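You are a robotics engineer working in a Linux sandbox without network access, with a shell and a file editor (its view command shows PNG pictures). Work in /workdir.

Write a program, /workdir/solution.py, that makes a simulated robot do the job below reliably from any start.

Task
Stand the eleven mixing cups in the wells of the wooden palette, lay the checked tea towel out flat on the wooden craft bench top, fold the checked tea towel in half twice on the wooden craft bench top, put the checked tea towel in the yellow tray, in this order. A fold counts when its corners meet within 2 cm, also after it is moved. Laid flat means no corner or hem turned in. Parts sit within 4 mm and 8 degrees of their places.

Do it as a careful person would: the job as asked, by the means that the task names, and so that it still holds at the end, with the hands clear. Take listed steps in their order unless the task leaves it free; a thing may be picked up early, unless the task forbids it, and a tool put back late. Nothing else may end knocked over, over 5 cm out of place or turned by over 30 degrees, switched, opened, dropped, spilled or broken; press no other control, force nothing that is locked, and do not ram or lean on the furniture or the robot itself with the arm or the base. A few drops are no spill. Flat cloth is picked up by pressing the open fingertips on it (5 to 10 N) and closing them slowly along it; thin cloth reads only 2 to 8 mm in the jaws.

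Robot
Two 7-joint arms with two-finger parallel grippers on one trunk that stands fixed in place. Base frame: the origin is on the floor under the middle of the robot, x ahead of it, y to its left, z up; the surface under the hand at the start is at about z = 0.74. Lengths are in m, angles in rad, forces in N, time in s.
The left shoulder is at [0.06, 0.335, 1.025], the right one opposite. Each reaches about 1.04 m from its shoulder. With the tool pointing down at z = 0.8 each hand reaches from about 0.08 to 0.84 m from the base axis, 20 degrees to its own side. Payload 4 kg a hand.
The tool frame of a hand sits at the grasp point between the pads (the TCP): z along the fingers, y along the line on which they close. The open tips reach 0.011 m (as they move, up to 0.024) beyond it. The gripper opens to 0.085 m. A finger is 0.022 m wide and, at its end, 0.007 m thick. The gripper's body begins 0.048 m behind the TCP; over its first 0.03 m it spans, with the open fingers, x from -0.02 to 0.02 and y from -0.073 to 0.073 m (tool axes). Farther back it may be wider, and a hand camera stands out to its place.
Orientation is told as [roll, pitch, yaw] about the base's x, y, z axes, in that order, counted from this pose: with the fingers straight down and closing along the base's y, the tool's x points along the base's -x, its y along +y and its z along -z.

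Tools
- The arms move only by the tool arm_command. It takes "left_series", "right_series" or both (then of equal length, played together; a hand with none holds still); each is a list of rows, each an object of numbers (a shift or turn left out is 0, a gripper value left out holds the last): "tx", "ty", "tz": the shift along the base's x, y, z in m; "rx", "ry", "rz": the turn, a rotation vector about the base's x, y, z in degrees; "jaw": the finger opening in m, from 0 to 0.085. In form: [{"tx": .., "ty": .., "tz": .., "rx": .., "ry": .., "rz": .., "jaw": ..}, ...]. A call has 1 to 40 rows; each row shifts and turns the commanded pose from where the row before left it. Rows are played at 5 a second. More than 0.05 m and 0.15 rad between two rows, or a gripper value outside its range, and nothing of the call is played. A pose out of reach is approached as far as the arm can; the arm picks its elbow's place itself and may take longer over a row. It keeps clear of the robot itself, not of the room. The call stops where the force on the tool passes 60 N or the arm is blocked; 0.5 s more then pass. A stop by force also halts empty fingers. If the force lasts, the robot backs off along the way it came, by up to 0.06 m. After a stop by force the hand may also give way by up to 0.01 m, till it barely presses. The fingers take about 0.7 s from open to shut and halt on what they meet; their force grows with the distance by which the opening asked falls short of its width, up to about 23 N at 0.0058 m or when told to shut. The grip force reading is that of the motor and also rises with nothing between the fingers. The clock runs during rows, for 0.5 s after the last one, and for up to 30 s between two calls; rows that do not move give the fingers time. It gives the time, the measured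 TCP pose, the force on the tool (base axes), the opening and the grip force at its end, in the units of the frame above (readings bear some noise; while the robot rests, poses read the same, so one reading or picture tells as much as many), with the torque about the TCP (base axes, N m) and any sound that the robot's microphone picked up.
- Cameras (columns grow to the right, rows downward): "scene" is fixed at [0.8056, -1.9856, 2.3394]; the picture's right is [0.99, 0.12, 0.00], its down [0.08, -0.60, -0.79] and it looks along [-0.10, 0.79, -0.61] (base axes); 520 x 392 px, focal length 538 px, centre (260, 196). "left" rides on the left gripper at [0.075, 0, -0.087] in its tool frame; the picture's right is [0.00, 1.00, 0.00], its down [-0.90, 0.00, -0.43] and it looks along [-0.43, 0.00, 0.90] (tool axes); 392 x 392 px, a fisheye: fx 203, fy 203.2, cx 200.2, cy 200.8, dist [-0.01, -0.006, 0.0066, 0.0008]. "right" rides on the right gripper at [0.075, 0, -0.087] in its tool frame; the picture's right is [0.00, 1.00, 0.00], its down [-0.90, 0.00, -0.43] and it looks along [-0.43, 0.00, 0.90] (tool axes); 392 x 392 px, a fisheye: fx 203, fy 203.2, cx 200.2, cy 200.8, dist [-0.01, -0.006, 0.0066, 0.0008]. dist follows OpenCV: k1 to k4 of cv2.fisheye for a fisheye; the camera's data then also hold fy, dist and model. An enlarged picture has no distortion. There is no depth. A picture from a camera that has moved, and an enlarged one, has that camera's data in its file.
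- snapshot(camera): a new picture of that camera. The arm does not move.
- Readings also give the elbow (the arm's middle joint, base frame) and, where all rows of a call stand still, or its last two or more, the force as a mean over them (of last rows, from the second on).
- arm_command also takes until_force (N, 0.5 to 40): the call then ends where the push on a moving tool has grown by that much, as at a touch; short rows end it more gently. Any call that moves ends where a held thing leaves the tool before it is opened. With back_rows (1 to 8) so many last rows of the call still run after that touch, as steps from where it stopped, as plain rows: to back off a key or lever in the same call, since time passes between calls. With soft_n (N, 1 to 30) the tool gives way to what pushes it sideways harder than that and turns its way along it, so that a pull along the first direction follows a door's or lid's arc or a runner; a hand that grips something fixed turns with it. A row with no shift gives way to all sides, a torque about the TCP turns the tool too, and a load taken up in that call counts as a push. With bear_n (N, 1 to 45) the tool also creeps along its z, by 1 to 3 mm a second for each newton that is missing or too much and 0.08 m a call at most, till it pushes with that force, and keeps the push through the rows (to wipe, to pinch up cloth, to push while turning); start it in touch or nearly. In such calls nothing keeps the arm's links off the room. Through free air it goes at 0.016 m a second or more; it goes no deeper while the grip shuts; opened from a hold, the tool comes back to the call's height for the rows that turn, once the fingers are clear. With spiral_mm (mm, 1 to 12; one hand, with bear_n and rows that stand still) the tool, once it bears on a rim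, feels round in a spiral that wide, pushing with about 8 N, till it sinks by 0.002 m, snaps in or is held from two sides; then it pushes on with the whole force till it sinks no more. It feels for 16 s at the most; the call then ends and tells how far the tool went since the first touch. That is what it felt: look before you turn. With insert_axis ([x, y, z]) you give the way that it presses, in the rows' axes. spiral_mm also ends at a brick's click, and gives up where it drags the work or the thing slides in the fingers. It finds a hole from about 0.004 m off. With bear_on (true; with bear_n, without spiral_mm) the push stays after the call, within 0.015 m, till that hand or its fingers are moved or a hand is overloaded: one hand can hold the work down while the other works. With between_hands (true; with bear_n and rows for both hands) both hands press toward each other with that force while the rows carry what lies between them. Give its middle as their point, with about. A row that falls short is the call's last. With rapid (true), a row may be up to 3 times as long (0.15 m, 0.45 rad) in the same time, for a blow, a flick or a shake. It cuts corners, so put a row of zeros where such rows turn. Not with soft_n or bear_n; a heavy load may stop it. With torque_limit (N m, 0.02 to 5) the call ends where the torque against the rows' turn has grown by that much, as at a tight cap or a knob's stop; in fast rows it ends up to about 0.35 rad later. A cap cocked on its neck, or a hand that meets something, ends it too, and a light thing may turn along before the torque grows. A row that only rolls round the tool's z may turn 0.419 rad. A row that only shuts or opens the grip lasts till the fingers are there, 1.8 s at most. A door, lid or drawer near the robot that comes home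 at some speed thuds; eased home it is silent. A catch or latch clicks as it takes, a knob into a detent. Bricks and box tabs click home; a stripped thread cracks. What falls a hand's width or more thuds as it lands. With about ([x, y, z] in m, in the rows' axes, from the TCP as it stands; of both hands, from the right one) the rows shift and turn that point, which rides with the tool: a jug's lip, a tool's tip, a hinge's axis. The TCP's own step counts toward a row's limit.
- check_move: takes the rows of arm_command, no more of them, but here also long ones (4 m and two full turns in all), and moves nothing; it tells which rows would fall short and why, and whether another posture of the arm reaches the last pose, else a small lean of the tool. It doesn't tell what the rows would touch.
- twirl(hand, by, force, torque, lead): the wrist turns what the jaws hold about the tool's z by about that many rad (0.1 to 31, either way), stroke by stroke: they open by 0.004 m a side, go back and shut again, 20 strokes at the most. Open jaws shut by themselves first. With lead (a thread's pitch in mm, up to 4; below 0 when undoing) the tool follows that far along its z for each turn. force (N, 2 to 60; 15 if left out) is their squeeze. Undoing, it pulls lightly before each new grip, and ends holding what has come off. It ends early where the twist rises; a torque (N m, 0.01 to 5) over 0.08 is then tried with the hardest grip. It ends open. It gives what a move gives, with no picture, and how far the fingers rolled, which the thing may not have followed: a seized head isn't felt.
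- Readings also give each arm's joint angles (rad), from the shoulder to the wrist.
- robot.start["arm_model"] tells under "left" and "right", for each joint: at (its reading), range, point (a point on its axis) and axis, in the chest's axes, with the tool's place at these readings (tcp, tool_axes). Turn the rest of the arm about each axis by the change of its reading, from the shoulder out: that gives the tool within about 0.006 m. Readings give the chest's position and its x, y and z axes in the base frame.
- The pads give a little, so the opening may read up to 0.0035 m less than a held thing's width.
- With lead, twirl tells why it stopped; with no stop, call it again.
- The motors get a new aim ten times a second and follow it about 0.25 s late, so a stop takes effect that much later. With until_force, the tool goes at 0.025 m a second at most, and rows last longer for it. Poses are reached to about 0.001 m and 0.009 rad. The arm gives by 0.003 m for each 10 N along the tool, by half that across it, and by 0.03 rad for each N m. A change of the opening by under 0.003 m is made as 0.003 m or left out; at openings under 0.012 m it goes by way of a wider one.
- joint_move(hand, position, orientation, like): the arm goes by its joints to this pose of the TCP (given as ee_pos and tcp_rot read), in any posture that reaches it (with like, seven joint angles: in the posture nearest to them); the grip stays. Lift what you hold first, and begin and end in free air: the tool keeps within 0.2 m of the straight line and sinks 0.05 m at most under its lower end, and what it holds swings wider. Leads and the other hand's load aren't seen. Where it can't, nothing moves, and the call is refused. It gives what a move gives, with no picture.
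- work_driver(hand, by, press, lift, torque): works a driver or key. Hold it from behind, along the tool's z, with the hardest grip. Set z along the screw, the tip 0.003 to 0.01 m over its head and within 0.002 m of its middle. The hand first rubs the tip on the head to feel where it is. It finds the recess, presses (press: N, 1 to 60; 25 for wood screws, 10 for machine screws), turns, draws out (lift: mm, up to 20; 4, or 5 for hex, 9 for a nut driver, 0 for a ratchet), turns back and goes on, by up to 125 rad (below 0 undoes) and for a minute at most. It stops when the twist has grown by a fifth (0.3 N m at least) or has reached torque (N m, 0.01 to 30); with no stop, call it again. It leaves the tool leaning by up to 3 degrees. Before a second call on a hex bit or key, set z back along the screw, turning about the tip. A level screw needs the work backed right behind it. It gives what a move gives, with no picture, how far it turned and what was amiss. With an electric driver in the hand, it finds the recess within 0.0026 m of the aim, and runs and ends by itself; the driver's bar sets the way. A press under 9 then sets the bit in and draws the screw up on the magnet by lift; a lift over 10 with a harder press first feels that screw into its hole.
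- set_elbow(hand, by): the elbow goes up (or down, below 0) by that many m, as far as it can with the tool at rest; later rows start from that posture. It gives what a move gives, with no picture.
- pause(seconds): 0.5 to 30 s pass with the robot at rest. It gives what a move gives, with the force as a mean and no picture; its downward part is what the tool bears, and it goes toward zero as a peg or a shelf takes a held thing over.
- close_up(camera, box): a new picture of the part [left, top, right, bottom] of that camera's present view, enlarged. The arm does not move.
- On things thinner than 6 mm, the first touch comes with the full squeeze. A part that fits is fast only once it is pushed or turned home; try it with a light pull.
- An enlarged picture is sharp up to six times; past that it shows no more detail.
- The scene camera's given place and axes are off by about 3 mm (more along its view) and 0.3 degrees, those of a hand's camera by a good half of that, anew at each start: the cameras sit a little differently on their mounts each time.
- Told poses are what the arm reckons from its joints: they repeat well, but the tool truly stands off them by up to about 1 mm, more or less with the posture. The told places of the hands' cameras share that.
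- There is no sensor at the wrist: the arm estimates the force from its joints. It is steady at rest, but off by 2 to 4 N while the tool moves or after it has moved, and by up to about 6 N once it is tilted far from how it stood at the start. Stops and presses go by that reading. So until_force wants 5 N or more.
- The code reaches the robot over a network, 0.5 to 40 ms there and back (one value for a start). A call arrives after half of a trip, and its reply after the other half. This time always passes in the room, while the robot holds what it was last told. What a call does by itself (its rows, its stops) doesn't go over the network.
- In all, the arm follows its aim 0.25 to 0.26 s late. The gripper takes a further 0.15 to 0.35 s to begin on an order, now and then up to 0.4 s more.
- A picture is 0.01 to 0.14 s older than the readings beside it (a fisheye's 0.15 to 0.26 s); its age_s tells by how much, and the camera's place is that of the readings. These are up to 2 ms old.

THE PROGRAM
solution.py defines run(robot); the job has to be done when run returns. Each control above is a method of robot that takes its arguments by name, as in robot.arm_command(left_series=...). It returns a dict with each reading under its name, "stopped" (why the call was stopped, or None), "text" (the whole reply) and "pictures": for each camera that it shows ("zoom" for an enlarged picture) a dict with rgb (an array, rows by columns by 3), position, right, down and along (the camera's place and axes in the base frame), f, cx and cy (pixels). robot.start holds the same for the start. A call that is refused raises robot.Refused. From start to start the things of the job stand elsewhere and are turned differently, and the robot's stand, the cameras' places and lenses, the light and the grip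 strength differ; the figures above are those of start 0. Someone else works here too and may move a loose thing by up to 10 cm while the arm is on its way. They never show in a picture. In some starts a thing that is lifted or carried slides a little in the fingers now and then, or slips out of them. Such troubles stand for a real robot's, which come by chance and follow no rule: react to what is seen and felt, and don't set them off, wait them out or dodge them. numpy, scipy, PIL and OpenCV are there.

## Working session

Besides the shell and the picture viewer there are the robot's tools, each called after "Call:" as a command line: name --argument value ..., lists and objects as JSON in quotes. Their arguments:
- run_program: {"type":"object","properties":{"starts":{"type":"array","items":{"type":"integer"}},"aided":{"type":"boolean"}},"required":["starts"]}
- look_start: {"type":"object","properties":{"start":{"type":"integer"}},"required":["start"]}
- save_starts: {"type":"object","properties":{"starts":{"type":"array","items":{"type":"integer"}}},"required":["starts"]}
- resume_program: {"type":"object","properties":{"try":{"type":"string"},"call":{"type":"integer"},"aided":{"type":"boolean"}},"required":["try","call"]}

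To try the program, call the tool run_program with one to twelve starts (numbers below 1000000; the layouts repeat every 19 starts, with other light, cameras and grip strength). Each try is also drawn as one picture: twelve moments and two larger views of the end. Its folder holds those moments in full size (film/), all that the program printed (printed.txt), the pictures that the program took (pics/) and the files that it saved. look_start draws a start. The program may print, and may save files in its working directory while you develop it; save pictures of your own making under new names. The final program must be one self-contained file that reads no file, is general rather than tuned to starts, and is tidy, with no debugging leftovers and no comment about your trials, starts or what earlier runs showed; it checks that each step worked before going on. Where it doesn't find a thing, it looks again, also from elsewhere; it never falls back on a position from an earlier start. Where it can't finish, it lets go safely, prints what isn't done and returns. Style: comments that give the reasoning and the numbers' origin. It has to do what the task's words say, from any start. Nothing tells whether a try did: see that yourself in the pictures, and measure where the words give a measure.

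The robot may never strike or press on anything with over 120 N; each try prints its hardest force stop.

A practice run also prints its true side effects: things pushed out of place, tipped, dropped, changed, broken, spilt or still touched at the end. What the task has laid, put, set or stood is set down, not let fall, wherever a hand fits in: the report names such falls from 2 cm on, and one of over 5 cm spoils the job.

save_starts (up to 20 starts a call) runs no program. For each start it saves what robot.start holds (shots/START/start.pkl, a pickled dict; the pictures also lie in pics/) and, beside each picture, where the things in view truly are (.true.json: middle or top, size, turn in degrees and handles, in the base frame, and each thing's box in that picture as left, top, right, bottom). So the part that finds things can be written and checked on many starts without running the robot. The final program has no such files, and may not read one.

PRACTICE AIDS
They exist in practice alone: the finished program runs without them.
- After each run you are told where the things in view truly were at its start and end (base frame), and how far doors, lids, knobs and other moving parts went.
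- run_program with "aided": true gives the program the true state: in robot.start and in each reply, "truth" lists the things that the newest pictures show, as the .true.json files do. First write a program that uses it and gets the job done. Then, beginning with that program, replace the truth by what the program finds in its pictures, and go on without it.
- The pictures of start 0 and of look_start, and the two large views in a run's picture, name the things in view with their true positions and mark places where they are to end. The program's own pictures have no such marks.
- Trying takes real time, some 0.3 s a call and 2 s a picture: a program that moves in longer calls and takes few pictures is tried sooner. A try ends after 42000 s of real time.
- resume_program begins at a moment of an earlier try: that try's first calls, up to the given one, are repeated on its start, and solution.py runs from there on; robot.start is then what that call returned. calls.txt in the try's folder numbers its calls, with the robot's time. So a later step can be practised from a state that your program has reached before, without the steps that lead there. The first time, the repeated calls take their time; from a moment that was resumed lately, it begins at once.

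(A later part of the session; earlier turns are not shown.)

View /workdir/view/m.jpg

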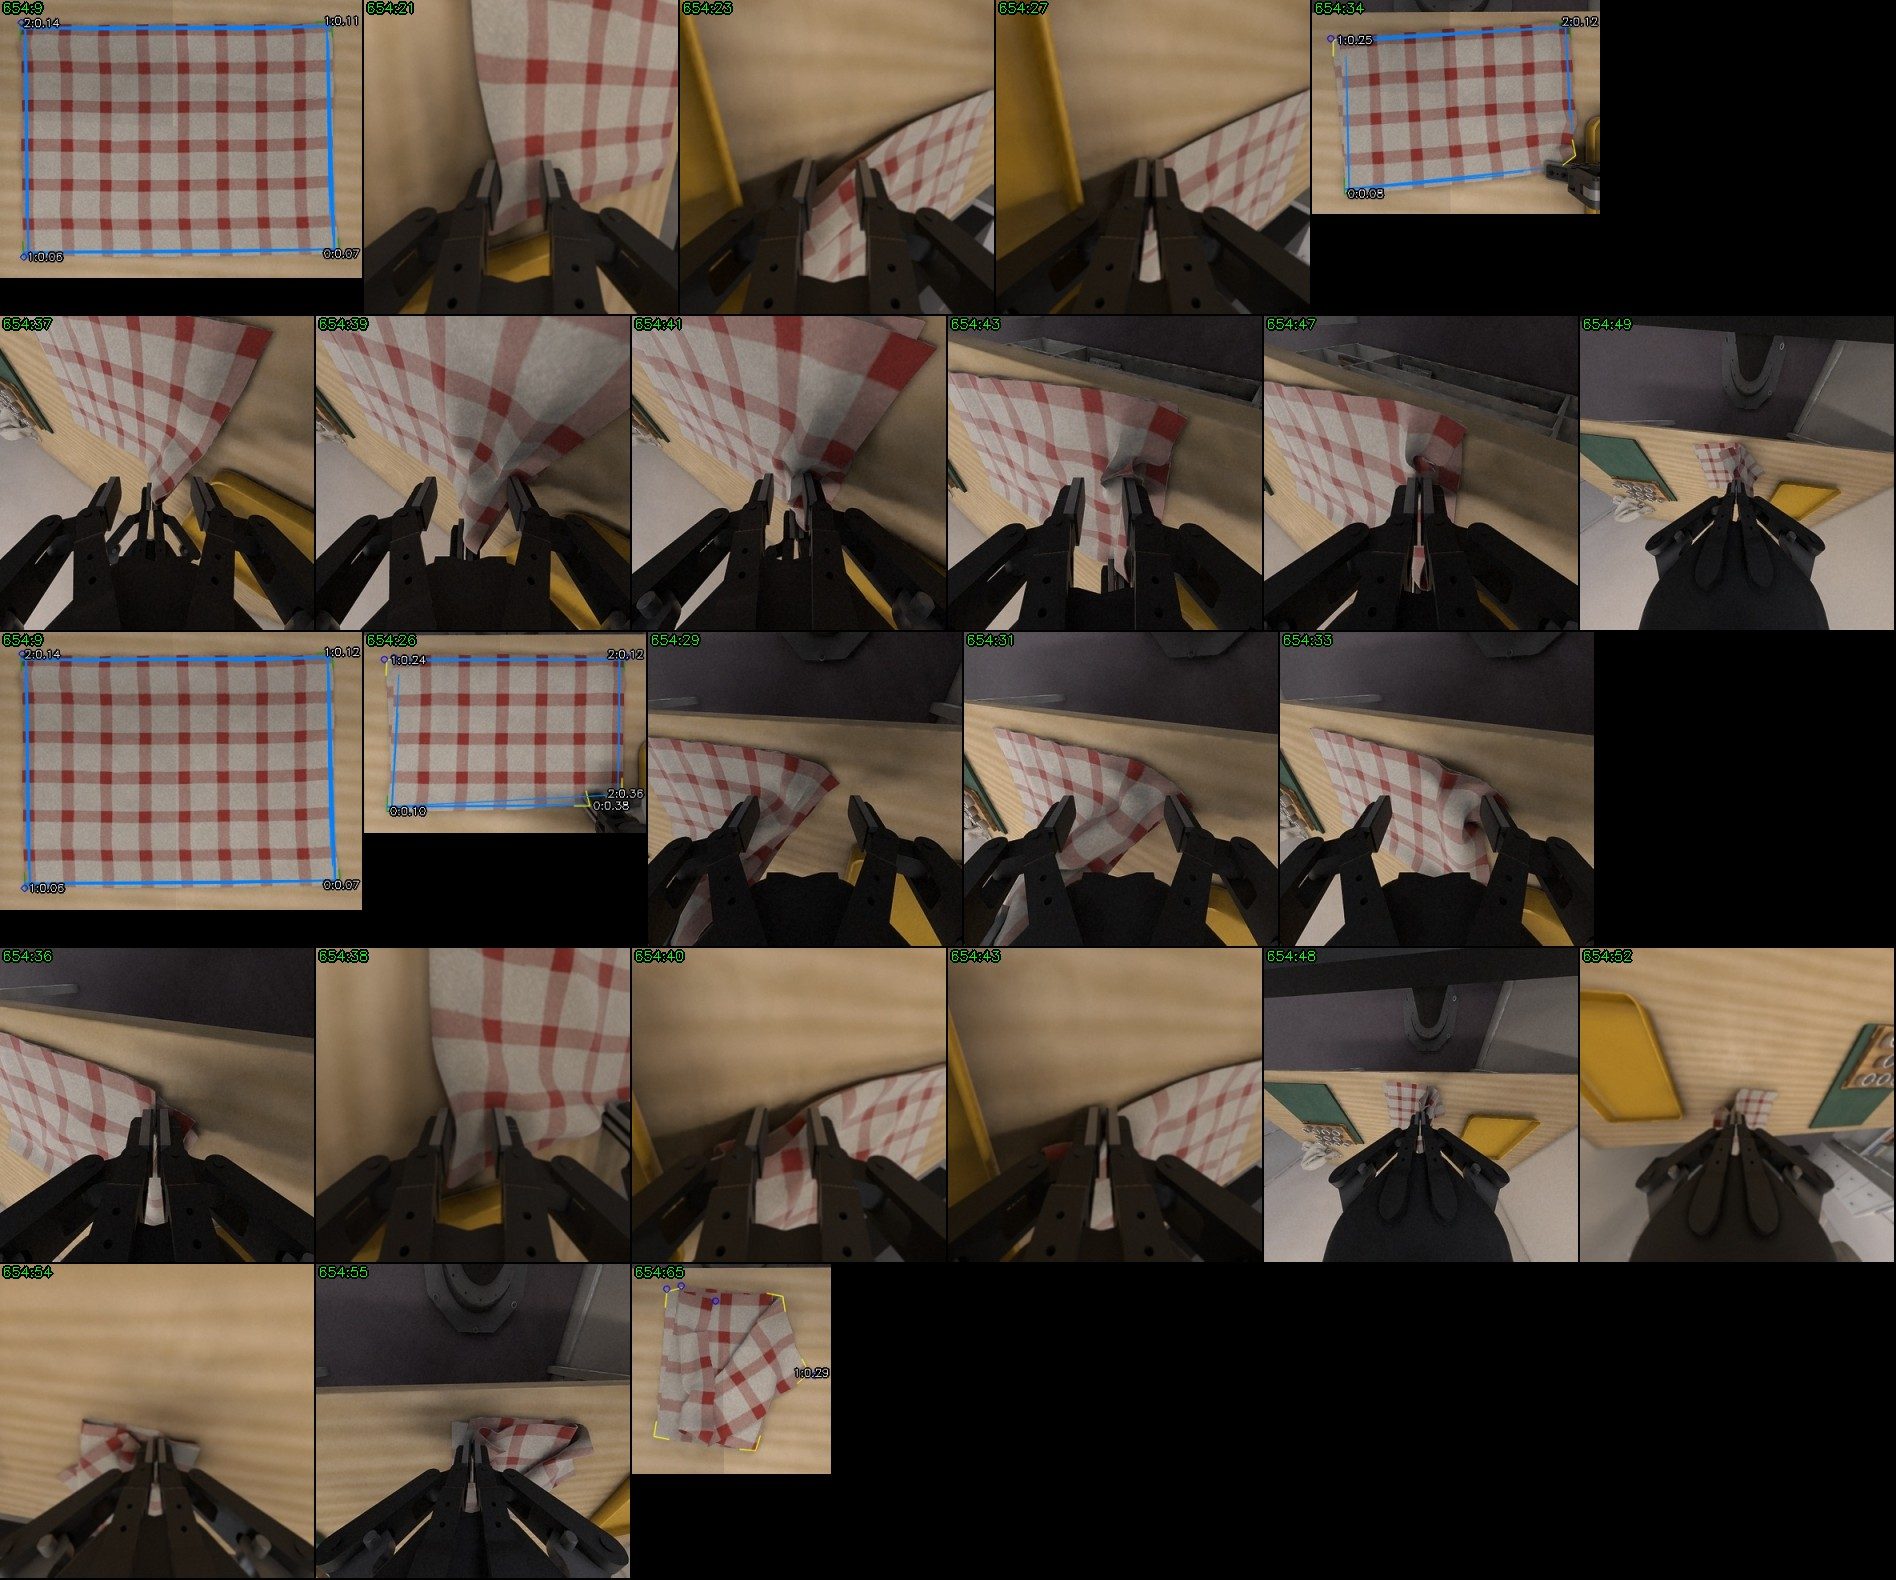

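```bash
cd /workdir && wc -l src/p*.py && cat src/p1*.py
```

```text
    76 src/p0_head.py
   243 src/p1_arms.py
   158 src/p2_views.py
   139 src/p3_bench.py
   188 src/p4_cups_seen.py
   262 src/p5_cups_job.py
   270 src/p6_towel_seen.py
   400 src/p7_towel_hands.py
   289 src/p8_towel_job.py
   135 src/p9_run.py
  2160 total
# ----------------------------------------------------------------------------------------
# Arms
#
# A pose is [x, y, z, heading, lean about x, lean about y] of the TCP. With no lean the
# fingers point down, the camera sits towards the heading and the jaws close across it.
# The heading is never wrapped, so a path cannot wind the wrist the wrong way round.
# ----------------------------------------------------------------------------------------

SHOULDER = {hand: np.array([0.06, 0.335 * SIDE[hand], 1.025]) for hand in HANDS}
UPPER_ARM, FOREARM, WRIST_TO_TCP = 0.421, 0.314, 0.310  # between the arm model's joints
WRIST_SPANS = 0.265, 0.722  # shoulder to wrist; the elbow's range allows 0.244 to 0.735
FINGER_WIDTH, FINGER_THICKNESS, JAW_MAX = 0.022, 0.007, 0.085
CAMERA_IN_TOOL = np.array([0.075, 0.0, -0.087])
ROW_KEYS = ("tx", "ty", "tz", "rx", "ry", "rz")
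ROW_SHIFT, ROW_TURN, CALL_ROWS = 0.04, 8.3, 40  # inside arm_command's limits


def tip_length(opening):
    """How far the fingertips reach beyond the TCP: they swing on an arc, fitted to the
    data sheet's 0.024 m when shut and 0.011 m when open."""
    return 0.024 - 0.055 + np.sqrt(0.055 ** 2 - (opening / 2 - 0.007) ** 2)


SHUT_TIP = (0.0, 0.0, tip_length(0.0))


def tool_axes(pose):
    lean = Rotation.from_rotvec([pose[4], pose[5], 0.0], degrees=True)
    turn = Rotation.from_euler("z", pose[3], degrees=True)
    return (lean * turn).as_matrix() @ np.diag([1.0, -1.0, -1.0])


def tool_pose(point, heading, lean=0.0, towards=None, offset=(0.0, 0.0, 0.0)):
    """The pose that puts `offset` (tool frame) at `point`, with the fingers swung by `lean`
    from straight down towards a bearing (by default the heading)."""
    x, y = lean * direction(heading if towards is None else towards)
    pose = np.array([0.0, 0.0, 0.0, heading, y, -x])
    pose[:3] = np.asarray(point, float) - tool_axes(pose) @ np.asarray(offset, float)
    return pose


def pose_of(position, axes, near_heading):
    """The pose that has these tool axes."""
    up = -axes[:, 2]
    lean = unit([-up[1], up[0], 0.0]) * np.arccos(np.clip(up[2], -1.0, 1.0))
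    heading = bearing(Rotation.from_rotvec(-lean).apply(axes[:, 0]))
    return np.array([*position, wrap(heading, near_heading), *np.degrees(lean[:2])])


def shifted(pose, x=0.0, y=0.0, z=0.0):
    return pose + np.array([x, y, z, 0.0, 0.0, 0.0])


def azimuth(hand, point):
    """The heading at which the last joint is in the middle of its range."""
    return bearing(np.asarray(point)[:2] - SHOULDER[hand][:2])


def wrist_offset(hand, pose):
    return pose[:3] - WRIST_TO_TCP * tool_axes(pose)[:, 2] - SHOULDER[hand]


def elbow_offset(wrist):
    """Where the elbow is when it points upward; both as seen from the shoulder."""
    span, along = np.linalg.norm(wrist), unit(wrist)
    cosine = min((UPPER_ARM ** 2 + span ** 2 - FOREARM ** 2) / (2 * UPPER_ARM * span), 1.0)
    return UPPER_ARM * (cosine * along + np.sqrt(1 - cosine ** 2) * unit(UP - along[2] * along))


def wrist_angles(hand, pose):
    """With the elbow up: how far the wrist is bent, and how far its last joint is turned."""
    wrist = wrist_offset(hand, pose)
    x, y, z = unit(wrist - elbow_offset(wrist)) @ tool_axes(pose)
    return bearing((z, np.hypot(x, y))), wrap(bearing((x, y)), pose[3] - azimuth(hand, pose))


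def in_reach(hand, pose):
    """Whether elbow and wrist stay short of their ends; the wrist's is at 117 degrees."""
    span = np.linalg.norm(wrist_offset(hand, pose))
    return WRIST_SPANS[0] < span < WRIST_SPANS[1] and wrist_angles(hand, pose)[0] < 109


def clearance(poses):
    """The gap between the two arms, whose own guard lets the cameras touch. Each arm is a
    chain of balls of 0.045 m radius; the one for the camera reaches 0.095 m from the axis."""
    balls = []
    for hand, pose in poses.items():
        wrist = wrist_offset(hand, pose)
        palm, camera = pose[:3] + [[0.0, 0.0, -0.05], [0.05, 0.0, -0.1]] @ tool_axes(pose).T
        joints = [palm, SHOULDER[hand] + wrist, SHOULDER[hand] + elbow_offset(wrist), SHOULDER[hand]]
        balls.append(np.vstack([camera, *(np.linspace(a, b, 12) for a, b in zip(joints, joints[1:]))]))
    return np.linalg.norm(balls[0][:, None] - balls[1], axis=-1).min() - 2 * 0.045


def drawn_in(hand, pose):
    """The nearest pose that the elbow's range allows: the straight way between two poses in
    reach may leave it."""
    wrist = wrist_offset(hand, pose)
    return shifted(pose, *(unit(wrist) * np.clip(np.linalg.norm(wrist), *WRIST_SPANS) - wrist))


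def reaching_pose(hand, point, heading, offset):
    """A pose in free air, leaning away from the shoulder no more than the reach demands."""
    for lean in sorted(range(-40, 65, 5), key=abs):
        pose = tool_pose(point, heading, lean, azimuth(hand, point), offset)
        if in_reach(hand, pose):
            return pose
    raise Trouble(f"the {hand} hand cannot reach {np.round(point, 2)}")


class Arms:
    """Absolute moves on top of arm_command's relative rows."""

    def __init__(self, robot):
        self.robot = robot
        self.readings = robot.start
        self.aim = {}      # the commanded pose, which the robot does not tell
        self.samples = {}  # how many readings that estimate rests on
        self.still = True
        if "t" not in self.readings: self.readings = robot.pause(seconds=0.5)  # DEV
        for hand in HANDS:
            self.resync(hand, 0.0)

    def call(self, control, **arguments):
        try:
            reply = getattr(self.robot, control)(**arguments)
        except self.robot.Refused as refusal:
            raise Trouble(f"{control} was refused: {refusal}") from refusal
        if "t" in reply:
            self.readings, self.still = reply, control == "pause"
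        dev_call(control, arguments, reply)  # DEV
        return reply

    @property
    def time(self):
        return self.readings["t"]

    def opening(self, hand):
        return self.readings[f"{hand}_gripper_width"]

    def force(self, hand):
        return np.array(self.readings[f"{hand}_wrist_force"])

    def pose(self, hand, near_heading=None):
        """The measured pose."""
        told = Rotation.from_euler("xyz", self.readings[f"{hand}_tcp_rot"]).as_matrix()
        return pose_of(self.readings[f"{hand}_ee_pos"], told @ np.diag([-1.0, 1.0, -1.0]),
                       self.aim[hand][3] if near_heading is None else near_heading)

    def resync(self, hand, near_heading=None):
        self.aim[hand] = self.pose(hand, near_heading)
        self.samples[hand] = 0

    def rows(self, paths, shift, turn):
        """Rows through the hands' waypoints, in step, and the pose that each row aims at."""
        aims = {hand: [self.aim[hand]] for hand in paths}
        for waypoints in zip(*(np.atleast_2d(path) for path in paths.values())):
            legs = [goal - aims[hand][-1] for hand, goal in zip(paths, waypoints)]
            need = max(max(np.linalg.norm(leg[:3]) / shift,
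                           (abs(leg[3]) + np.linalg.norm(leg[4:])) / turn) for leg in legs)
            for hand, goal in zip(paths, waypoints):
                poses = np.linspace(aims[hand][-1], goal, int(need) + 2)[1:]
                aims[hand].extend(drawn_in(hand, pose) for pose in poses)
        rows = {hand: [] for hand in paths}
        for hand, poses in aims.items():
            for a, b in zip(poses, poses[1:]):
                swing = Rotation.from_matrix(tool_axes(b) @ tool_axes(a).T)
                values = [*(b - a)[:3], *swing.as_rotvec(degrees=True)]
                rows[hand].append(dict(zip(ROW_KEYS, map(float, values))))
        return rows, aims

    def can_move(self, paths):
        rows, _ = self.rows(paths, 0.3, 45.0)
        reply = self.call("check_move", **{f"{hand}_series": rows[hand] for hand in paths})
        return not any("would fall short" in key for key in reply)

    def move(self, paths, jaw=(), step=ROW_SHIFT, rapid=False, **options):
        """Take each hand through its waypoints. Returns False if until_force ended the
        move, and raises Trouble if anything else kept a hand from arriving."""
        # Rapid rows turn no faster than others, since that would swing the elbow out.
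        rows, aims = self.rows(paths, 2.5 * step if rapid else step, ROW_TURN)
        if rapid:
            options["rapid"] = True
            for hand in paths:
                self.raise_elbow(hand)
        for hand in paths:
            widths = jaw.get(hand, ()) if isinstance(jaw, dict) else jaw
            for row, width in zip(rows[hand], np.atleast_1d(widths)):
                row["jaw"] = float(width)
        for first in range(0, len(next(iter(rows.values()))), CALL_ROWS):
            part = {f"{hand}_series": rows[hand][first:first + CALL_ROWS] for hand in paths}
            reply = self.call("arm_command", **part, **options)
            why = reply["stopped"] or next((f"{key}: {reply[key]}" for key in reply
                                            if "out of reach" in key), None)
            if why:
                for hand in paths:
                    passed = np.array(aims[hand][first:first + CALL_ROWS + 1])[:, 3]
                    self.resync(hand, (passed.min() + passed.max()) / 2)
                if "as much as was asked" in why:
                    return False
                raise (Slipped if "left the tool" in why else Trouble)(why)
        for hand in paths:
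            if "bear_n" in options:  # the tool has crept off the path
                self.samples[hand] = 0
            # Readings scatter by 1 mm about the commanded pose, so they are averaged.
            goal = aims[hand][-1]
            self.samples[hand] = min(self.samples[hand] + 1, 6)
            self.aim[hand] = goal + (self.pose(hand, goal[3]) - goal) / self.samples[hand]
        return True

    def raise_elbow(self, hand):
        """The elbow drifts as the arm picks its own posture, and a wall may stand 0.2 m beside it."""
        upright = SHOULDER[hand] + elbow_offset(wrist_offset(hand, self.pose(hand)))
        if np.linalg.norm(self.readings[f"{hand}_elbow"] - upright) > 0.08:
            log('  elbow', hand, self.readings[f"{hand}_elbow"] - upright)  # DEV
            self.call("set_elbow", hand=hand, by=0.1)

    def shift(self, hands, x=0.0, y=0.0, z=0.0, **options):
        return self.move({hand: shifted(self.aim[hand], x, y, z) for hand in hands}, **options)

    def set_jaws(self, hands, *widths, **options):
        """One standing row for each of the widths."""
        rows = [{"jaw": float(width)} for width in widths]
        reply = self.call("arm_command", **{f"{hand}_series": rows for hand in hands}, **options)
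        if options or reply["stopped"]:
            for hand in hands:
                self.resync(hand)

    def settle(self):
        """Pictures are 0.25 s old, and that long before a move ends the hand is still under way."""
        if not self.still:
            self.call("pause", seconds=0.7)

    def is_flipped(self, hand):
        """Whether the wrist has bent through straight, which turns its range round."""
        return np.cos(self.readings[f"{hand}_joint angles"][4]) < -0.5

    def go_home(self, hand):
        """Into a known posture, elbow up and every rolling joint near the middle of its
        range: the arms may start with the wrist wound almost to either of its ends."""
        self.call("joint_move", hand=hand, position=[0.42, 0.335 * SIDE[hand], 1.08],
                  orientation=[0.0, 0.0, np.pi], like=[0.0, 0.2, 0.0, 1.6, 0.0, 1.3, 0.0])
        self.resync(hand, 0.0)
```

```bash
cd /workdir && cat src/p7*.py; cat dev/y11.py; cat dev/hooks.py
```

```text
# ----------------------------------------------------------------------------------------
# Handling the towel
# ----------------------------------------------------------------------------------------

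PINCH_FORCE = 9       # the upper end of the 5 to 10 N that flat cloth wants
PLEAT_OPENING = 0.04  # a narrower pinch raises too little cloth, a wider one bunches it
CORNER_INSET = 0.035  # a corner pinched within 2.5 cm of its point may stay creased for good
LEAST_SPAN = 0.21     # at 0.185 m the two cameras touch
LEAST_CLEARANCE = 0.015
HEM_FLAP = 0.052      # from the hem to the inner finger; the outer one is just on the cloth


@dataclass
class Lane:
    """The free strip of bench between the board and the tray."""
    edge_x: float
    right_y: float
    tray: Rectangle

    @property
    def left_y(self):
        return self.tray.corners[:, 1].min()

    @property
    def middle(self):
        return np.array([self.place(TOWEL_LENGTH)[0], (self.right_y + self.left_y) / 2])

    def place(self, depth):
        """Where the flat towel's centre belongs if it measures `depth` along x: clear of the
        bench's edge and the robot, within reach of upright hands, and next to the board."""
        spare = (TOWEL_LENGTH - depth) / 4
        return np.array([max(self.edge_x + 0.025, 0.36) + spare + depth / 2,
                         self.right_y + 0.04 + TOWEL_LENGTH / 2])

    def has_room(self, point):
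        """Whether a finger can come down here, on the bench or in the tray."""
        in_lane = self.right_y + 0.01 < point[1] < self.left_y + 0.1 and point[0] > self.edge_x + 0.008
        from_tray = self.tray.outside(point)
        return from_tray < -0.018 or (in_lane and from_tray > 0.015)


@dataclass
class Grip:
    """Where a hand pinches up a pleat."""
    hand: str
    point: np.ndarray
    along: np.ndarray   # the pleat's direction; the cloth hangs straight if it faces the other hand
    inward: np.ndarray  # from the hem into the cloth; zero where there is no hem to go by
    opening: float
    flap: float = 0.0   # the cloth between the hem and the inner finger
    heading: float = None  # if the hand is to keep it; else it turns to face the other hand
    lean: int = 0       # towards the heading, as far as the reach allows
    top: float = 0.0    # how high the cloth may be piled there
    travel: tuple = (0.0, 0.0)  # how far it is to slide, for which it needs reach too

    @classmethod
    def on_hem(cls, hand, hem_point, along, cloth_point, opening, flap):
        """One finger behind the other as seen from the hem."""
        inward = np.sign(cross(along, cloth_point - hem_point)) * direction(bearing(along) + 90)
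        return cls(hand, hem_point + (flap - opening / 2) * inward, along, inward, opening, flap)

    @classmethod
    def on_tip(cls, hand, tip, inward, depth=0.055, opening=0.055):
        """Crosswise, this far in from a tip. Wide open, it takes hold of any number of layers."""
        return cls(hand, tip.point + depth * inward, inward, np.zeros(2), opening, top=0.1 * depth)

    @classmethod
    def on_corner(cls, hand, corner, inset):
        if not corner.real:
            return cls.on_tip(hand, corner, corner.inward, 0.05)
        along, across = corner.hems
        return cls.on_hem(hand, corner.point + inset * along, along, corner.point + across,
                          PLEAT_OPENING, HEM_FLAP)

    def fingers(self):
        """Where the two open tips come down."""
        out = (self.opening + FINGER_THICKNESS) / 2 * direction(bearing(self.along) + 90)
        return self.point + [out, -out]

    def headings(self):
        """The heading for pinching, and the one that turns the pleat to the other hand. The
        camera goes on the inner side unless the wrist's range of 175 degrees forbids it."""
        if self.heading is not None:
            return self.heading, self.heading
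        for flip in (0, 180):
            facing = (flip - 90) * SIDE[self.hand]
            heading = wrap(bearing(self.along) + flip, facing)
            if abs(heading - azimuth(self.hand, self.point)) < 155:
                break
        return heading, facing

    def pose(self, height):
        """With the open tips this high over the bench. Both tips must press alike, so the hand
        may lean only about the line on which they close."""
        heading = self.headings()[0]
        for lean in sorted(range(-30, 35, 5), key=lambda lean: abs(lean - self.lean)):
            z = BENCH_Z + height + FINGER_WIDTH / 2 * abs(direction(lean)[1])
            pose = tool_pose(at_height(self.point, z), heading, lean, offset=(0, 0, tip_length(self.opening)))
            if in_reach(self.hand, pose) and in_reach(self.hand, shifted(pose, *self.travel)):
                return pose
        raise Trouble(f"the {self.hand} hand cannot pinch at {np.round(self.point, 2)}")


class Ridge:
    """A pleat right across the towel, which both hands move as one piece and lay along a way."""

    def __init__(self, grips, way):
        self.grips, self.way = grips, way
        self.middle = (grips[0].point + grips[1].point) / 2
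        # It turns square to the way; in doubt so that the left hand comes to the left.
        angle = wrap(bearing(grips[0].point - grips[1].point), 90)
        self.turn = wrap(bearing(way) + 90, 90 + 0.7 * (angle - 90), 180) - angle

    def pose(self, grip, middle, height, tilt=0.0, turned=1.0):
        """At a station: the middle between the fingertips, their height, how far the crest is
        tilted forwards, and how much of the turn is made."""
        turn = Rotation.from_euler("z", turned * self.turn, degrees=True)
        roll = Rotation.from_rotvec(tilt * np.cross(UP, at_height(self.way, 0)), degrees=True)
        axes = (roll * turn).as_matrix() @ tool_axes(tool_pose(np.zeros(3), grip.heading, grip.lean))
        corner = FINGER_WIDTH / 2 * abs(axes[2, 0])
        tip = at_height(middle, BENCH_Z + height + corner) + turn.apply(at_height(grip.point - self.middle, 0))
        return pose_of(tip - axes @ SHUT_TIP, axes, grip.heading + turned * self.turn)

    def paths(self, stations):
        return {grip.hand: [self.pose(grip, *station) for station in stations] for grip in self.grips}

    def can_follow(self, stations):
        """The last joint ends at 175 degrees, and it must spin where the wrist is nearly straight."""
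        for station in stations:
            poses = {grip.hand: self.pose(grip, *station) for grip in self.grips}
            bends, twists = np.transpose([wrist_angles(hand, pose) for hand, pose in poses.items()])
            if bends.min() < 10 or np.abs(twists).max() > 155 or clearance(poses) < LEAST_CLEARANCE \
                    or not all(in_reach(hand, pose) for hand, pose in poses.items()):
                return False
        return True


class ClothHands:
    """What the hands can do with the towel."""

    def __init__(self, eyes, lane):
        self.eyes, self.arms, self.lane = eyes, eyes.arms, lane
        self.held = {}
        self.track = lane.middle[1]  # the y between the hands while they hold the towel spread
        self.drawn = None  # the way in which it was drawn out, if one hand put it down last

    def rest(self, hand):
        self.arms.move({hand: resting_pose(hand, -90 * SIDE[hand])}, rapid=True)

    def look(self, spot=None, height=0.43, z=CLOTH_Z):
        """A sharp top view of the whole towel, which is searched for if it is not at the spot.
        The right camera is the calibrated one, but only the left one gets over the tray."""
        lane = self.lane
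        search = [lane.middle, lane.tray.centre, lane.middle - [0, 0.3], lane.middle + [0.2, 0]]
        spot = search.pop(0) if spot is None else spot
        for centred in (False, True):
            view = None
            while view is None:
                hand = "left" if spot[1] > lane.left_y - 0.05 else "right"
                hand = OTHER[hand] if hand in self.held else hand
                poses = {hand: viewing_pose(hand, spot, height, -90 * SIDE[hand])}
                if not self.held:
                    poses[OTHER[hand]] = resting_pose(OTHER[hand], 90 * SIDE[hand])
                self.arms.move(poses, jaw=JAW_MAX, rapid=True)
                pictures = [self.eyes.snapshot(hand)]
                try:
                    view = TowelView(pictures, (lane.edge_x - 0.02, spot[1] - 0.4),
                                     (1.0, spot[1] + 0.4), lane.edge_x)
                except OutOfSight:
                    if self.held or not search:
                        raise
                    spot = search.pop(0)
            low, high = view.edge.min(axis=0) - 0.025, view.edge.max(axis=0) + 0.025
            if self.held or centred or not view.cut_off.any():
                break
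            spot = (low + high + view.edge[view.cut_off].mean(axis=0)) / 3
        pictures += self.eyes.tiles(hand, low, high, z)
        view = TowelView(pictures, low, high, lane.edge_x, z)
        dev_towel(view, pictures, lane)  # DEV
        return view

    def can_pinch(self, grips, onward=None):
        """Whether the hands can take these grips, and go on along paths."""
        try:
            paths = {grip.hand: [grip.pose(0.09), grip.pose(0.0)] for grip in grips}
        except Trouble:
            return False
        poses = {hand: self.arms.aim[hand] for hand in self.held}
        poses.update({hand: path[-1] for hand, path in paths.items()})
        if len(poses) == 2 and clearance(poses) < LEAST_CLEARANCE:
            return False
        for hand, path in (onward or {}).items():
            paths[hand] += path
        fingers = np.vstack([grip.fingers() for grip in grips])
        return all(map(self.lane.has_room, fingers)) and self.arms.can_move(paths)

    def approach(self, grips):
        self.arms.move({grip.hand: grip.pose(0.09) for grip in grips}, rapid=True,
                       jaw={grip.hand: grip.opening for grip in grips})
        self.arms.move({grip.hand: [grip.pose(grip.top + height) for height in (0.025, 0.012, 0.005)]
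                        for grip in grips})

    def slide(self, grips, *shifts):
        """Press the open tips on the cloth and slide it: it clings to them better than to the
        bench. Each of the shifts holds one vector for each grip, counted from its start."""
        self.approach(grips)
        hands = [grip.hand for grip in grips]
        self.arms.set_jaws(hands, *[grips[0].opening] * 3, bear_n=6)
        self.arms.move({hand: [shifted(self.arms.aim[hand], *shift) for shift in path]
                        for hand, *path in zip(hands, *shifts)}, step=0.015, bear_n=6)
        log('slid', [self.arms.force(h) for h in hands])  # DEV
        self.arms.shift(hands, z=0.08)

    def press_tip(self, corner):
        """Stroke the shut fingers outwards over a corner whose tip stands up, and press it down."""
        hand = "left" if corner.point[1] > self.lane.middle[1] else "right"
        grip = Grip(hand, corner.point + 0.032 * corner.inward, direction(bearing(corner.inward) + 90),
                    np.zeros(2), 0.0, travel=-0.024 * corner.inward)
        log('== press', corner.point)  # DEV
        self.rest(OTHER[hand])
        if self.can_pinch([grip]):
            self.approach([grip])
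            self.arms.shift([hand], *grip.travel, step=0.006)
            self.arms.set_jaws([hand], 0, 0, 0, bear_n=6)
            log('pressed', self.arms.force(hand), self.tip(hand))  # DEV
            self.arms.shift([hand], z=0.08)

    def pinch(self, grips):
        """Press the open tips on the cloth and shut them slowly. At a hem the hand moves inward
        as they shut, so that the inner finger stands still and pins the towel where it lies."""
        arms = self.arms
        self.approach(grips)
        steps = round(max(grip.opening for grip in grips) / 0.005)
        pressing = 6 + round(max(grip.top for grip in grips) / 0.003)  # it creeps 3 mm a row
        series = {}
        for grip in grips:
            widths = np.linspace(grip.opening, 0, steps + 1)[1:]
            # A row without any shift would wait a second for the fingers.
            shift = at_height(grip.inward * grip.opening / 2 / steps, -0.0001)
            closing = [dict(zip(ROW_KEYS, shift.tolist()), jaw=width) for width in widths.tolist()]
            series[f"{grip.hand}_series"] = [{"jaw": grip.opening}] * pressing + closing + [{"jaw": 0}] * 3
        stopped = arms.call("arm_command", **series, bear_n=PINCH_FORCE)["stopped"]
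        for grip in grips:
            arms.resync(grip.hand)
            self.held[grip.hand] = grip
        log('pinched', [(g.hand, g.point, arms.opening(g.hand), arms.force(g.hand), arms.aim[g.hand][2]) for g in grips])  # DEV
        if stopped:
            self.let_go(grip.hand for grip in grips)
            raise Slipped(stopped)
        self.check_hold(0.0013)
        arms.shift([grip.hand for grip in grips], z=0.02, step=0.011)
        log('  lifted', [arms.opening(g.hand) for g in grips])  # DEV
        self.check_hold(0.0013)
        self.drawn = np.zeros(2)

    def check_hold(self, least=0.0005):
        """A full pleat keeps the jaws 1.5 mm or more apart; empty, they read 0."""
        for hand in self.held:
            if self.arms.opening(hand) < least:
                raise Slipped(f"the {hand} hand holds no cloth")

    def let_go(self, hands):
        hands = list(hands)
        self.arms.set_jaws(hands, 0.055)
        for hand in hands:
            self.held.pop(hand, None)
        self.arms.shift(hands, z=0.08, step=0.025)

    def holding_pose(self, hand, xy, height):
        return reaching_pose(hand, at_height(xy, BENCH_Z + height), self.held[hand].headings()[1], SHUT_TIP)

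    def side_by_side(self, span, *stations):
        """Paths of both hands, a span apart, through stations given as (x, height)."""
        return {hand: [self.holding_pose(hand, (x, self.track + SIDE[hand] * span / 2), height)
                       for x, height in stations] for hand in HANDS}

    def plan_ridge(self, ends, opening, way, stations):
        """How to hold a ridge at its two ends: with the hands as upright as they can be if they
        are to take it through the stations without touching each other."""
        for leans in sorted(itertools.product(range(0, 40, 10), repeat=2), key=np.linalg.norm):
            for order, flips in itertools.product((1, -1), itertools.product((1, -1), repeat=2)):
                grips = []
                for hand, point, lean, flip in zip(HANDS, ends[::order], leans, flips):
                    along = flip * unit(np.mean(ends, axis=0) - point)
                    heading = wrap(bearing(along), azimuth(hand, point))
                    grips.append(Grip(hand, point, along, np.zeros(2), opening, heading=heading, lean=flip * lean))
                ridge = Ridge(grips, way)
                if ridge.can_follow([(ridge.middle, 0, 0, 0), *stations]) \
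                        and self.can_pinch(grips, ridge.paths(stations)):
                    log('  ridge', [(g.hand, g.point, round(g.heading), g.lean) for g in grips])  # DEV
                    return ridge
        raise Trouble("the two hands find no room on the towel")

    def clamp(self, ridge, stations):
        """Take a fold by its faces. The stations lead from above it down to the bench in front
        of it, on till it lies between the fingers, and on while they shut."""
        arms, opening = self.arms, ridge.grips[0].opening
        arms.move(ridge.paths(stations[:1]), jaw=opening, rapid=True)
        arms.move(ridge.paths(stations[1:-2]), step=0.008)
        hand_shot(arms, 'left', 'in', (110, 150, 290, 330)); log_towel('in')  # DEV
        for station, width in zip(stations[-2:], (0.6 * opening, 0.2 * opening)):
            arms.move(ridge.paths([station]), jaw=width)
        arms.set_jaws(HANDS, 0, 0)
        self.held = {grip.hand: grip for grip in ridge.grips}
        hand_shot(arms, 'left', 'shut', (110, 150, 290, 330)); log('clamped', [(arms.opening(h), arms.force(h)) for h in HANDS]); log_towel('shut')  # DEV
        self.check_hold(0.0013)

    def carry(self, ridge, stations):
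        self.arms.move(ridge.paths(stations), step=0.02)
        log('  tips', [self.tip(h) for h in self.held], [self.arms.opening(h) for h in self.held]); log_towel('carried')  # DEV
        self.check_hold()

    def leave(self, ridge):
        """Open the jaws a little and draw them off forwards, so that the ridge tips over that way."""
        self.arms.set_jaws(HANDS, 0.03)
        self.held.clear()
        self.arms.move({hand: [shifted(self.arms.aim[hand], *ahead * ridge.way, up)
                               for ahead, up in ((0.04, 0.025), (0.06, 0.09))] for hand in HANDS}, step=0.015)

    def tip(self, hand):
        pose = self.arms.pose(hand)
        return pose[:3] + tool_axes(pose) @ SHUT_TIP

    def span(self):
        return np.linalg.norm(self.tip("left") - self.tip("right"))

    def diagonal(self, hand):
        """The far and the near end of a hand's longest way across the lane."""
        side, y = SIDE[hand], self.lane.middle[1]
        return np.array([[0.74, y - 0.13 * side], [max(self.lane.edge_x + 0.03, 0.33), y + 0.22 * side]])

    def trail(self, hand):
        """Let the towel hang from one hand, so that a corner is lowest, and draw it across the
        lane on a shallow slope: friction rolls that corner out flat. Returns the way drawn."""
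        start, end = self.diagonal(hand)
        clear = TOWEL_DIAGONAL + 0.01
        self.arms.move({hand: [self.holding_pose(hand, self.lane.middle, 0.3),
                               self.holding_pose(hand, start, clear)]})
        log_towel('hang')  # DEV
        self.arms.move({hand: [self.holding_pose(hand, start, clear - 0.06),
                               self.holding_pose(hand, (start + end) / 2, 0.28),
                               self.holding_pose(hand, end, 0.13)]}, step=0.035)
        self.check_hold()
        return start, end

    def put_down(self, hand):
        """Draw the towel out on the bench at its full length, and let go."""
        far, near = self.diagonal(hand)
        self.arms.move({hand: [self.holding_pose(hand, near, 0.34),
                               self.holding_pose(hand, far + 0.1 * (near - far), 0.03)]})
        self.let_go([hand])
        self.drawn = unit(far - near)

    def hang(self, way, span):
        """Lift the towel clear with both hands, at the place from which it will be laid. The
        hands swing into line about their middle, so that they keep their distance."""
        middle = self.lane.middle[0]
        top = (middle - 0.24 if way > 0 else middle + 0.27, TOWEL_LENGTH)
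        paths = self.side_by_side(span, (middle, 0.25), top)
        halfway = {hand: (self.arms.aim[hand] + paths[hand][0]) / 2 for hand in HANDS}
        apart = (halfway["left"] - halfway["right"])[:3]
        for hand in HANDS:
            paths[hand].insert(0, shifted(halfway[hand], *SIDE[hand] * (span * unit(apart) - apart) / 2))
        self.arms.move(paths)
        self.check_hold()

    def stretch(self, way):
        """Hang the towel and draw it taut; returns a span at which it is just slack again."""
        self.hang(way, max(self.span() - 0.015, LEAST_SPAN))
        more = (TOWEL_DIAGONAL - self.span()) / 2
        self.arms.move({hand: self.holding_pose(hand, self.tip(hand)[:2] + [0, SIDE[hand] * more], TOWEL_LENGTH)
                        for hand in HANDS}, step=0.005, until_force=6)
        log('  stretched', self.span(), self.arms.force('left'), self.arms.force('right')); log_towel()  # DEV
        self.check_hold()
        return max(self.span() - 0.012, LEAST_SPAN)

    def draw_over_edge(self, span, depth):
        """Let the lower hem hang 4 cm below the bench top and draw it up over the near edge,
        which catches and opens a tip that is tucked under too tightly to roll out."""
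        edge, low = self.lane.edge_x, depth - HEM_FLAP - 0.045
        out = (edge - 0.028, low + 0.07)
        drawing = self.side_by_side(span, out, (out[0], low), (edge + 0.035, low), (edge + 0.15, low + 0.01))
        if self.arms.can_move(drawing):
            log('== edge')  # DEV
            self.arms.move(self.side_by_side(span, out), step=0.02)
            self.check_hold()
            self.arms.move(drawing, step=0.01)

    def lay(self, way, span, depth, end):
        """Lay down the towel, which hangs `depth` low, while the hands move to x = `end`: away
        from the robot (way 1) or towards it (way -1)."""
        start, _, z = self.tip("left")
        if all(grip.flap for grip in self.held.values()):  # going back a little spreads the flap
            last = [(end + way * 0.02, 0.028), (end + way * 0.01, 0.012), (end - way * 0.008, 0.004)]
        else:  # a corner may dangle under a hand, and is not to be creased
            last = [(end - way * 0.03, 0.03), (end, 0.018)]
        self.arms.move(self.side_by_side(span, (start, min(depth - 0.02, z - BENCH_Z)), *last), step=0.03)
        log_towel('laid')  # DEV
        self.check_hold()
        self.let_go(HANDS)
# resume experiments on 027_start614 call 105 (flat towel)
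def setup(robot):
    global _T0
    _T0=_time.time()
    eyes=Eyes(Arms(robot)); arms=eyes.arms
    eyes.cast={'right':np.array([0.0791,0.1072]),'left':np.array([0.051,0.0786])}
    for h in HANDS: arms.resync(h,-45*SIDE[h]); eyes.snapshot(h)
    job=TowelJob.__new__(TowelJob); job.eyes=eyes; job.done=set()
    job.lane=Lane(0.35,-0.1965,Rectangle(np.array([0.5495,0.4246]),0,TRAY_SIZE)); job.hands=ClothHands(eyes,job.lane)
    job.tray_home=Rectangle(np.array([0.5501,0.2801]),4.3,TRAY_SIZE); job.tray_aside=job.lane.tray
    DEV['arms']=arms
    return job
def run(robot):
    import traceback
    try: experiment(setup(robot))
    except Exception: log('CRASH',traceback.format_exc()[-700:])
# ---- dev hooks ----
import time as _time, pickle as _pickle
_T0=_time.time(); _LOG=open('log.txt','a',buffering=1); DEV=dict(t=0,calls=0,truth=[],n=0)
np.set_printoptions(precision=4,suppress=True,linewidth=200,legacy='1.25')
def log(*a):
    print(f"[{DEV['calls']} {DEV['t']:.0f}s {_time.time()-_T0:.0f}r]",*[round(x,4) if isinstance(x,float) else x for x in a],file=_LOG)
def dev_call(c,args,r):
    DEV['calls']+=1; DEV['t']=r.get('t',DEV['t'])
    if r.get('truth'): DEV['truth']=r['truth']
    x=[f'{k}: {v}' for k,v in r.items() if 'out of reach' in k or 'fall short' in k or 'sound' in k or 'hear' in k]
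    if r.get('left_elbow',[0,0])[1]>max(DEV.get('el',0)+0.02,0.40): DEV['el']=r['left_elbow'][1]; log('  ELBOW y',DEV['el'])
    if r['stopped'] or x and c!='set_elbow': log('  !!',c,(r['stopped'] or '')[:110],*[s[:200] for s in x])
def true_thing(name):
    return next((t for t in DEV['truth'] if name in t['name']),None)
def log_towel(tag=''):
    t=true_thing('tea towel')
    if t: log('  TRUE',tag,t['own_corners'],t['lies_open'],t['top_z'])
def dump(tag,**data):
    DEV['n']+=1; _pickle.dump(dict(data,truth=DEV['truth']),open(f"d{DEV['n']:03d}_{tag}.pkl",'wb'))
def show(tag,view,lines=(),texts=()):
    DEV['n']+=1; im=view.rgb[...,::-1].copy()
    px=lambda p: np.round((np.asarray(p)[...,:2]-view.low)[...,::-1]/view.cell).astype(np.int32)
    for pts,col in lines: cv2.polylines(im,[px(pts)],False,col,1,cv2.LINE_AA)
    for p,s in texts:
        for col,th in(((0,0,0),3),((255,255,255),1)): cv2.putText(im,s,tuple(int(v) for v in np.minimum(px(p)+4,[im.shape[1]-8*len(s),im.shape[0]-3])),0,0.45,col,th)
    cv2.imwrite(f"v{DEV['n']:03d}_{tag}_{DEV['calls']}.jpg",im)
def scene_shot(arms,p,r=0.3):
    try: scene_shot_(arms,p,r)
    except Exception as e: log('no scene shot',repr(e)[:60])
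def scene_shot_(arms,p,r=0.3):
    if 'sc' not in DEV: DEV['sc']=arms.robot.start['pictures'].get('scene') or arms.call('snapshot',camera='scene')['pictures']['scene']
    c=DEV['sc']; u,v=project(c,p); w=c['f']*r/camera_coordinates(c,p)[2]
    rep=arms.call('close_up',camera='scene',box=[float(x) for x in(max(0,u-w*1.3),max(0,v-w),min(520,u+w*1.3),min(392,v+w))])
    DEV['n']+=1; cv2.imwrite(f"v{DEV['n']:03d}_scene_{DEV['calls']}.jpg",rep['pictures']['zoom']['rgb'][...,::-1])
def hand_shot(arms,h,tag,box=(110,130,290,310)):
    rep=arms.call('close_up',camera=h,box=np.clip(box,0,392).tolist())
    DEV['n']+=1; cv2.imwrite(f"v{DEV['n']:03d}_{tag}_{DEV['calls']}.jpg",rep['pictures']['zoom']['rgb'][...,::-1])
def dev_towel(view,pictures,lane,tag='towel'):
    dump(tag,pictures=pictures,low=view.low,high=view.xy[-1,-1],edge_x=lane.edge_x); DEV['n']-=1
    C=view.corners; t=true_thing('tea towel')
    L=[([k.point+0.02*k.hems[0],k.point,k.point+0.02*k.hems[1]],(0,160,0) if k.real else (0,255,255)) for k in C]
    L+=[([e.point+0.006*e.hems[1] for e in h.ends],(255,128,0)) for h in view.hems]
    if t: L+=[([np.array(q[:2])+0.004*direction(a) for a in range(0,361,45)],(255,0,0)) for q in t['own_corners']]
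    show(tag,view,L,[(k.point,f'{k.stripes.count(1)}:{k.misfit:.2f}') for k in C if k.misfit<0.45])
    log('look',[(k.point.round(3).tolist(),k.stripes.count(1),round(k.misfit,2)) for k in C if k.misfit<0.45],'hems',list({(id(h.ends[0])):round(h.length/CHECK,1) for h in view.hems[::-1]}.values())); log_towel()
import os as _os
START=int(__import__('re').findall(r'start(\d+)',_os.getcwd())[0]) if 'start' in _os.getcwd() else -1
RNG=np.random.default_rng(abs(START))
class OutOfTime(Exception): pass
def dev_budget():
    if _time.time()-_T0>DEV.get('budget',1e9): raise OutOfTime()
def true_cups(): return [t for t in DEV['truth'] if 'mixing' in t['name']]
def dev_true_cup(cup):
    T=sorted(true_cups(),key=lambda t:np.linalg.norm(t['centre']-cup.centre))
    if T: log('  ERR',((cup.centre-T[0]['centre'])*1000).round(1),round(cup.tilt),T[0]['tilt'])
def dev_gap(view,body,box):
    t=true_thing('tea towel'); g=None
    if t:
        C=np.array(t['own_corners']); D=np.linalg.norm(C[:,None]-C,axis=-1)*1000; g=np.sort(D[np.triu_indices(4,1)]).round()[[0,1] if view.share>0.4 else [0,2,5]]
    log('RESULT',g,'share',round(view.share,3),'body',(body*1000).round(),'box',(box*1000).round())
def dev_cups_result(eyes,cups):
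    if not DEV['truth']: return log('CUPS done')
    eyes.snapshot('right'); tp=true_thing('palette')
    W=well_centres(Rectangle(np.array(tp['centre'][:2]),tp['yaw'],PALETTE_SIZE) if tp else cups.palette); T=true_cups()
    log('CUPS',len(T),bool(tp),max(np.linalg.norm(t['centre'][:2]-W,axis=1).min() for t in T),sorted({t['centre'][2] for t in T}),max(t['tilt'] for t in T))
def both_shots(arms,tag):
    for h in HANDS: hand_shot(arms,h,tag,(100,120,300,320))
    log_towel(tag)
OPT=dict(over=[0.03,0.037],depth3=[0.03,0.04],tipw=[0.04,0.055])
def dev_choice(k):
    o=OPT[k]; v=o[RNG.integers(len(o))]
    if len(o)>1: log('  VARIANT',k,v)
    return v
```

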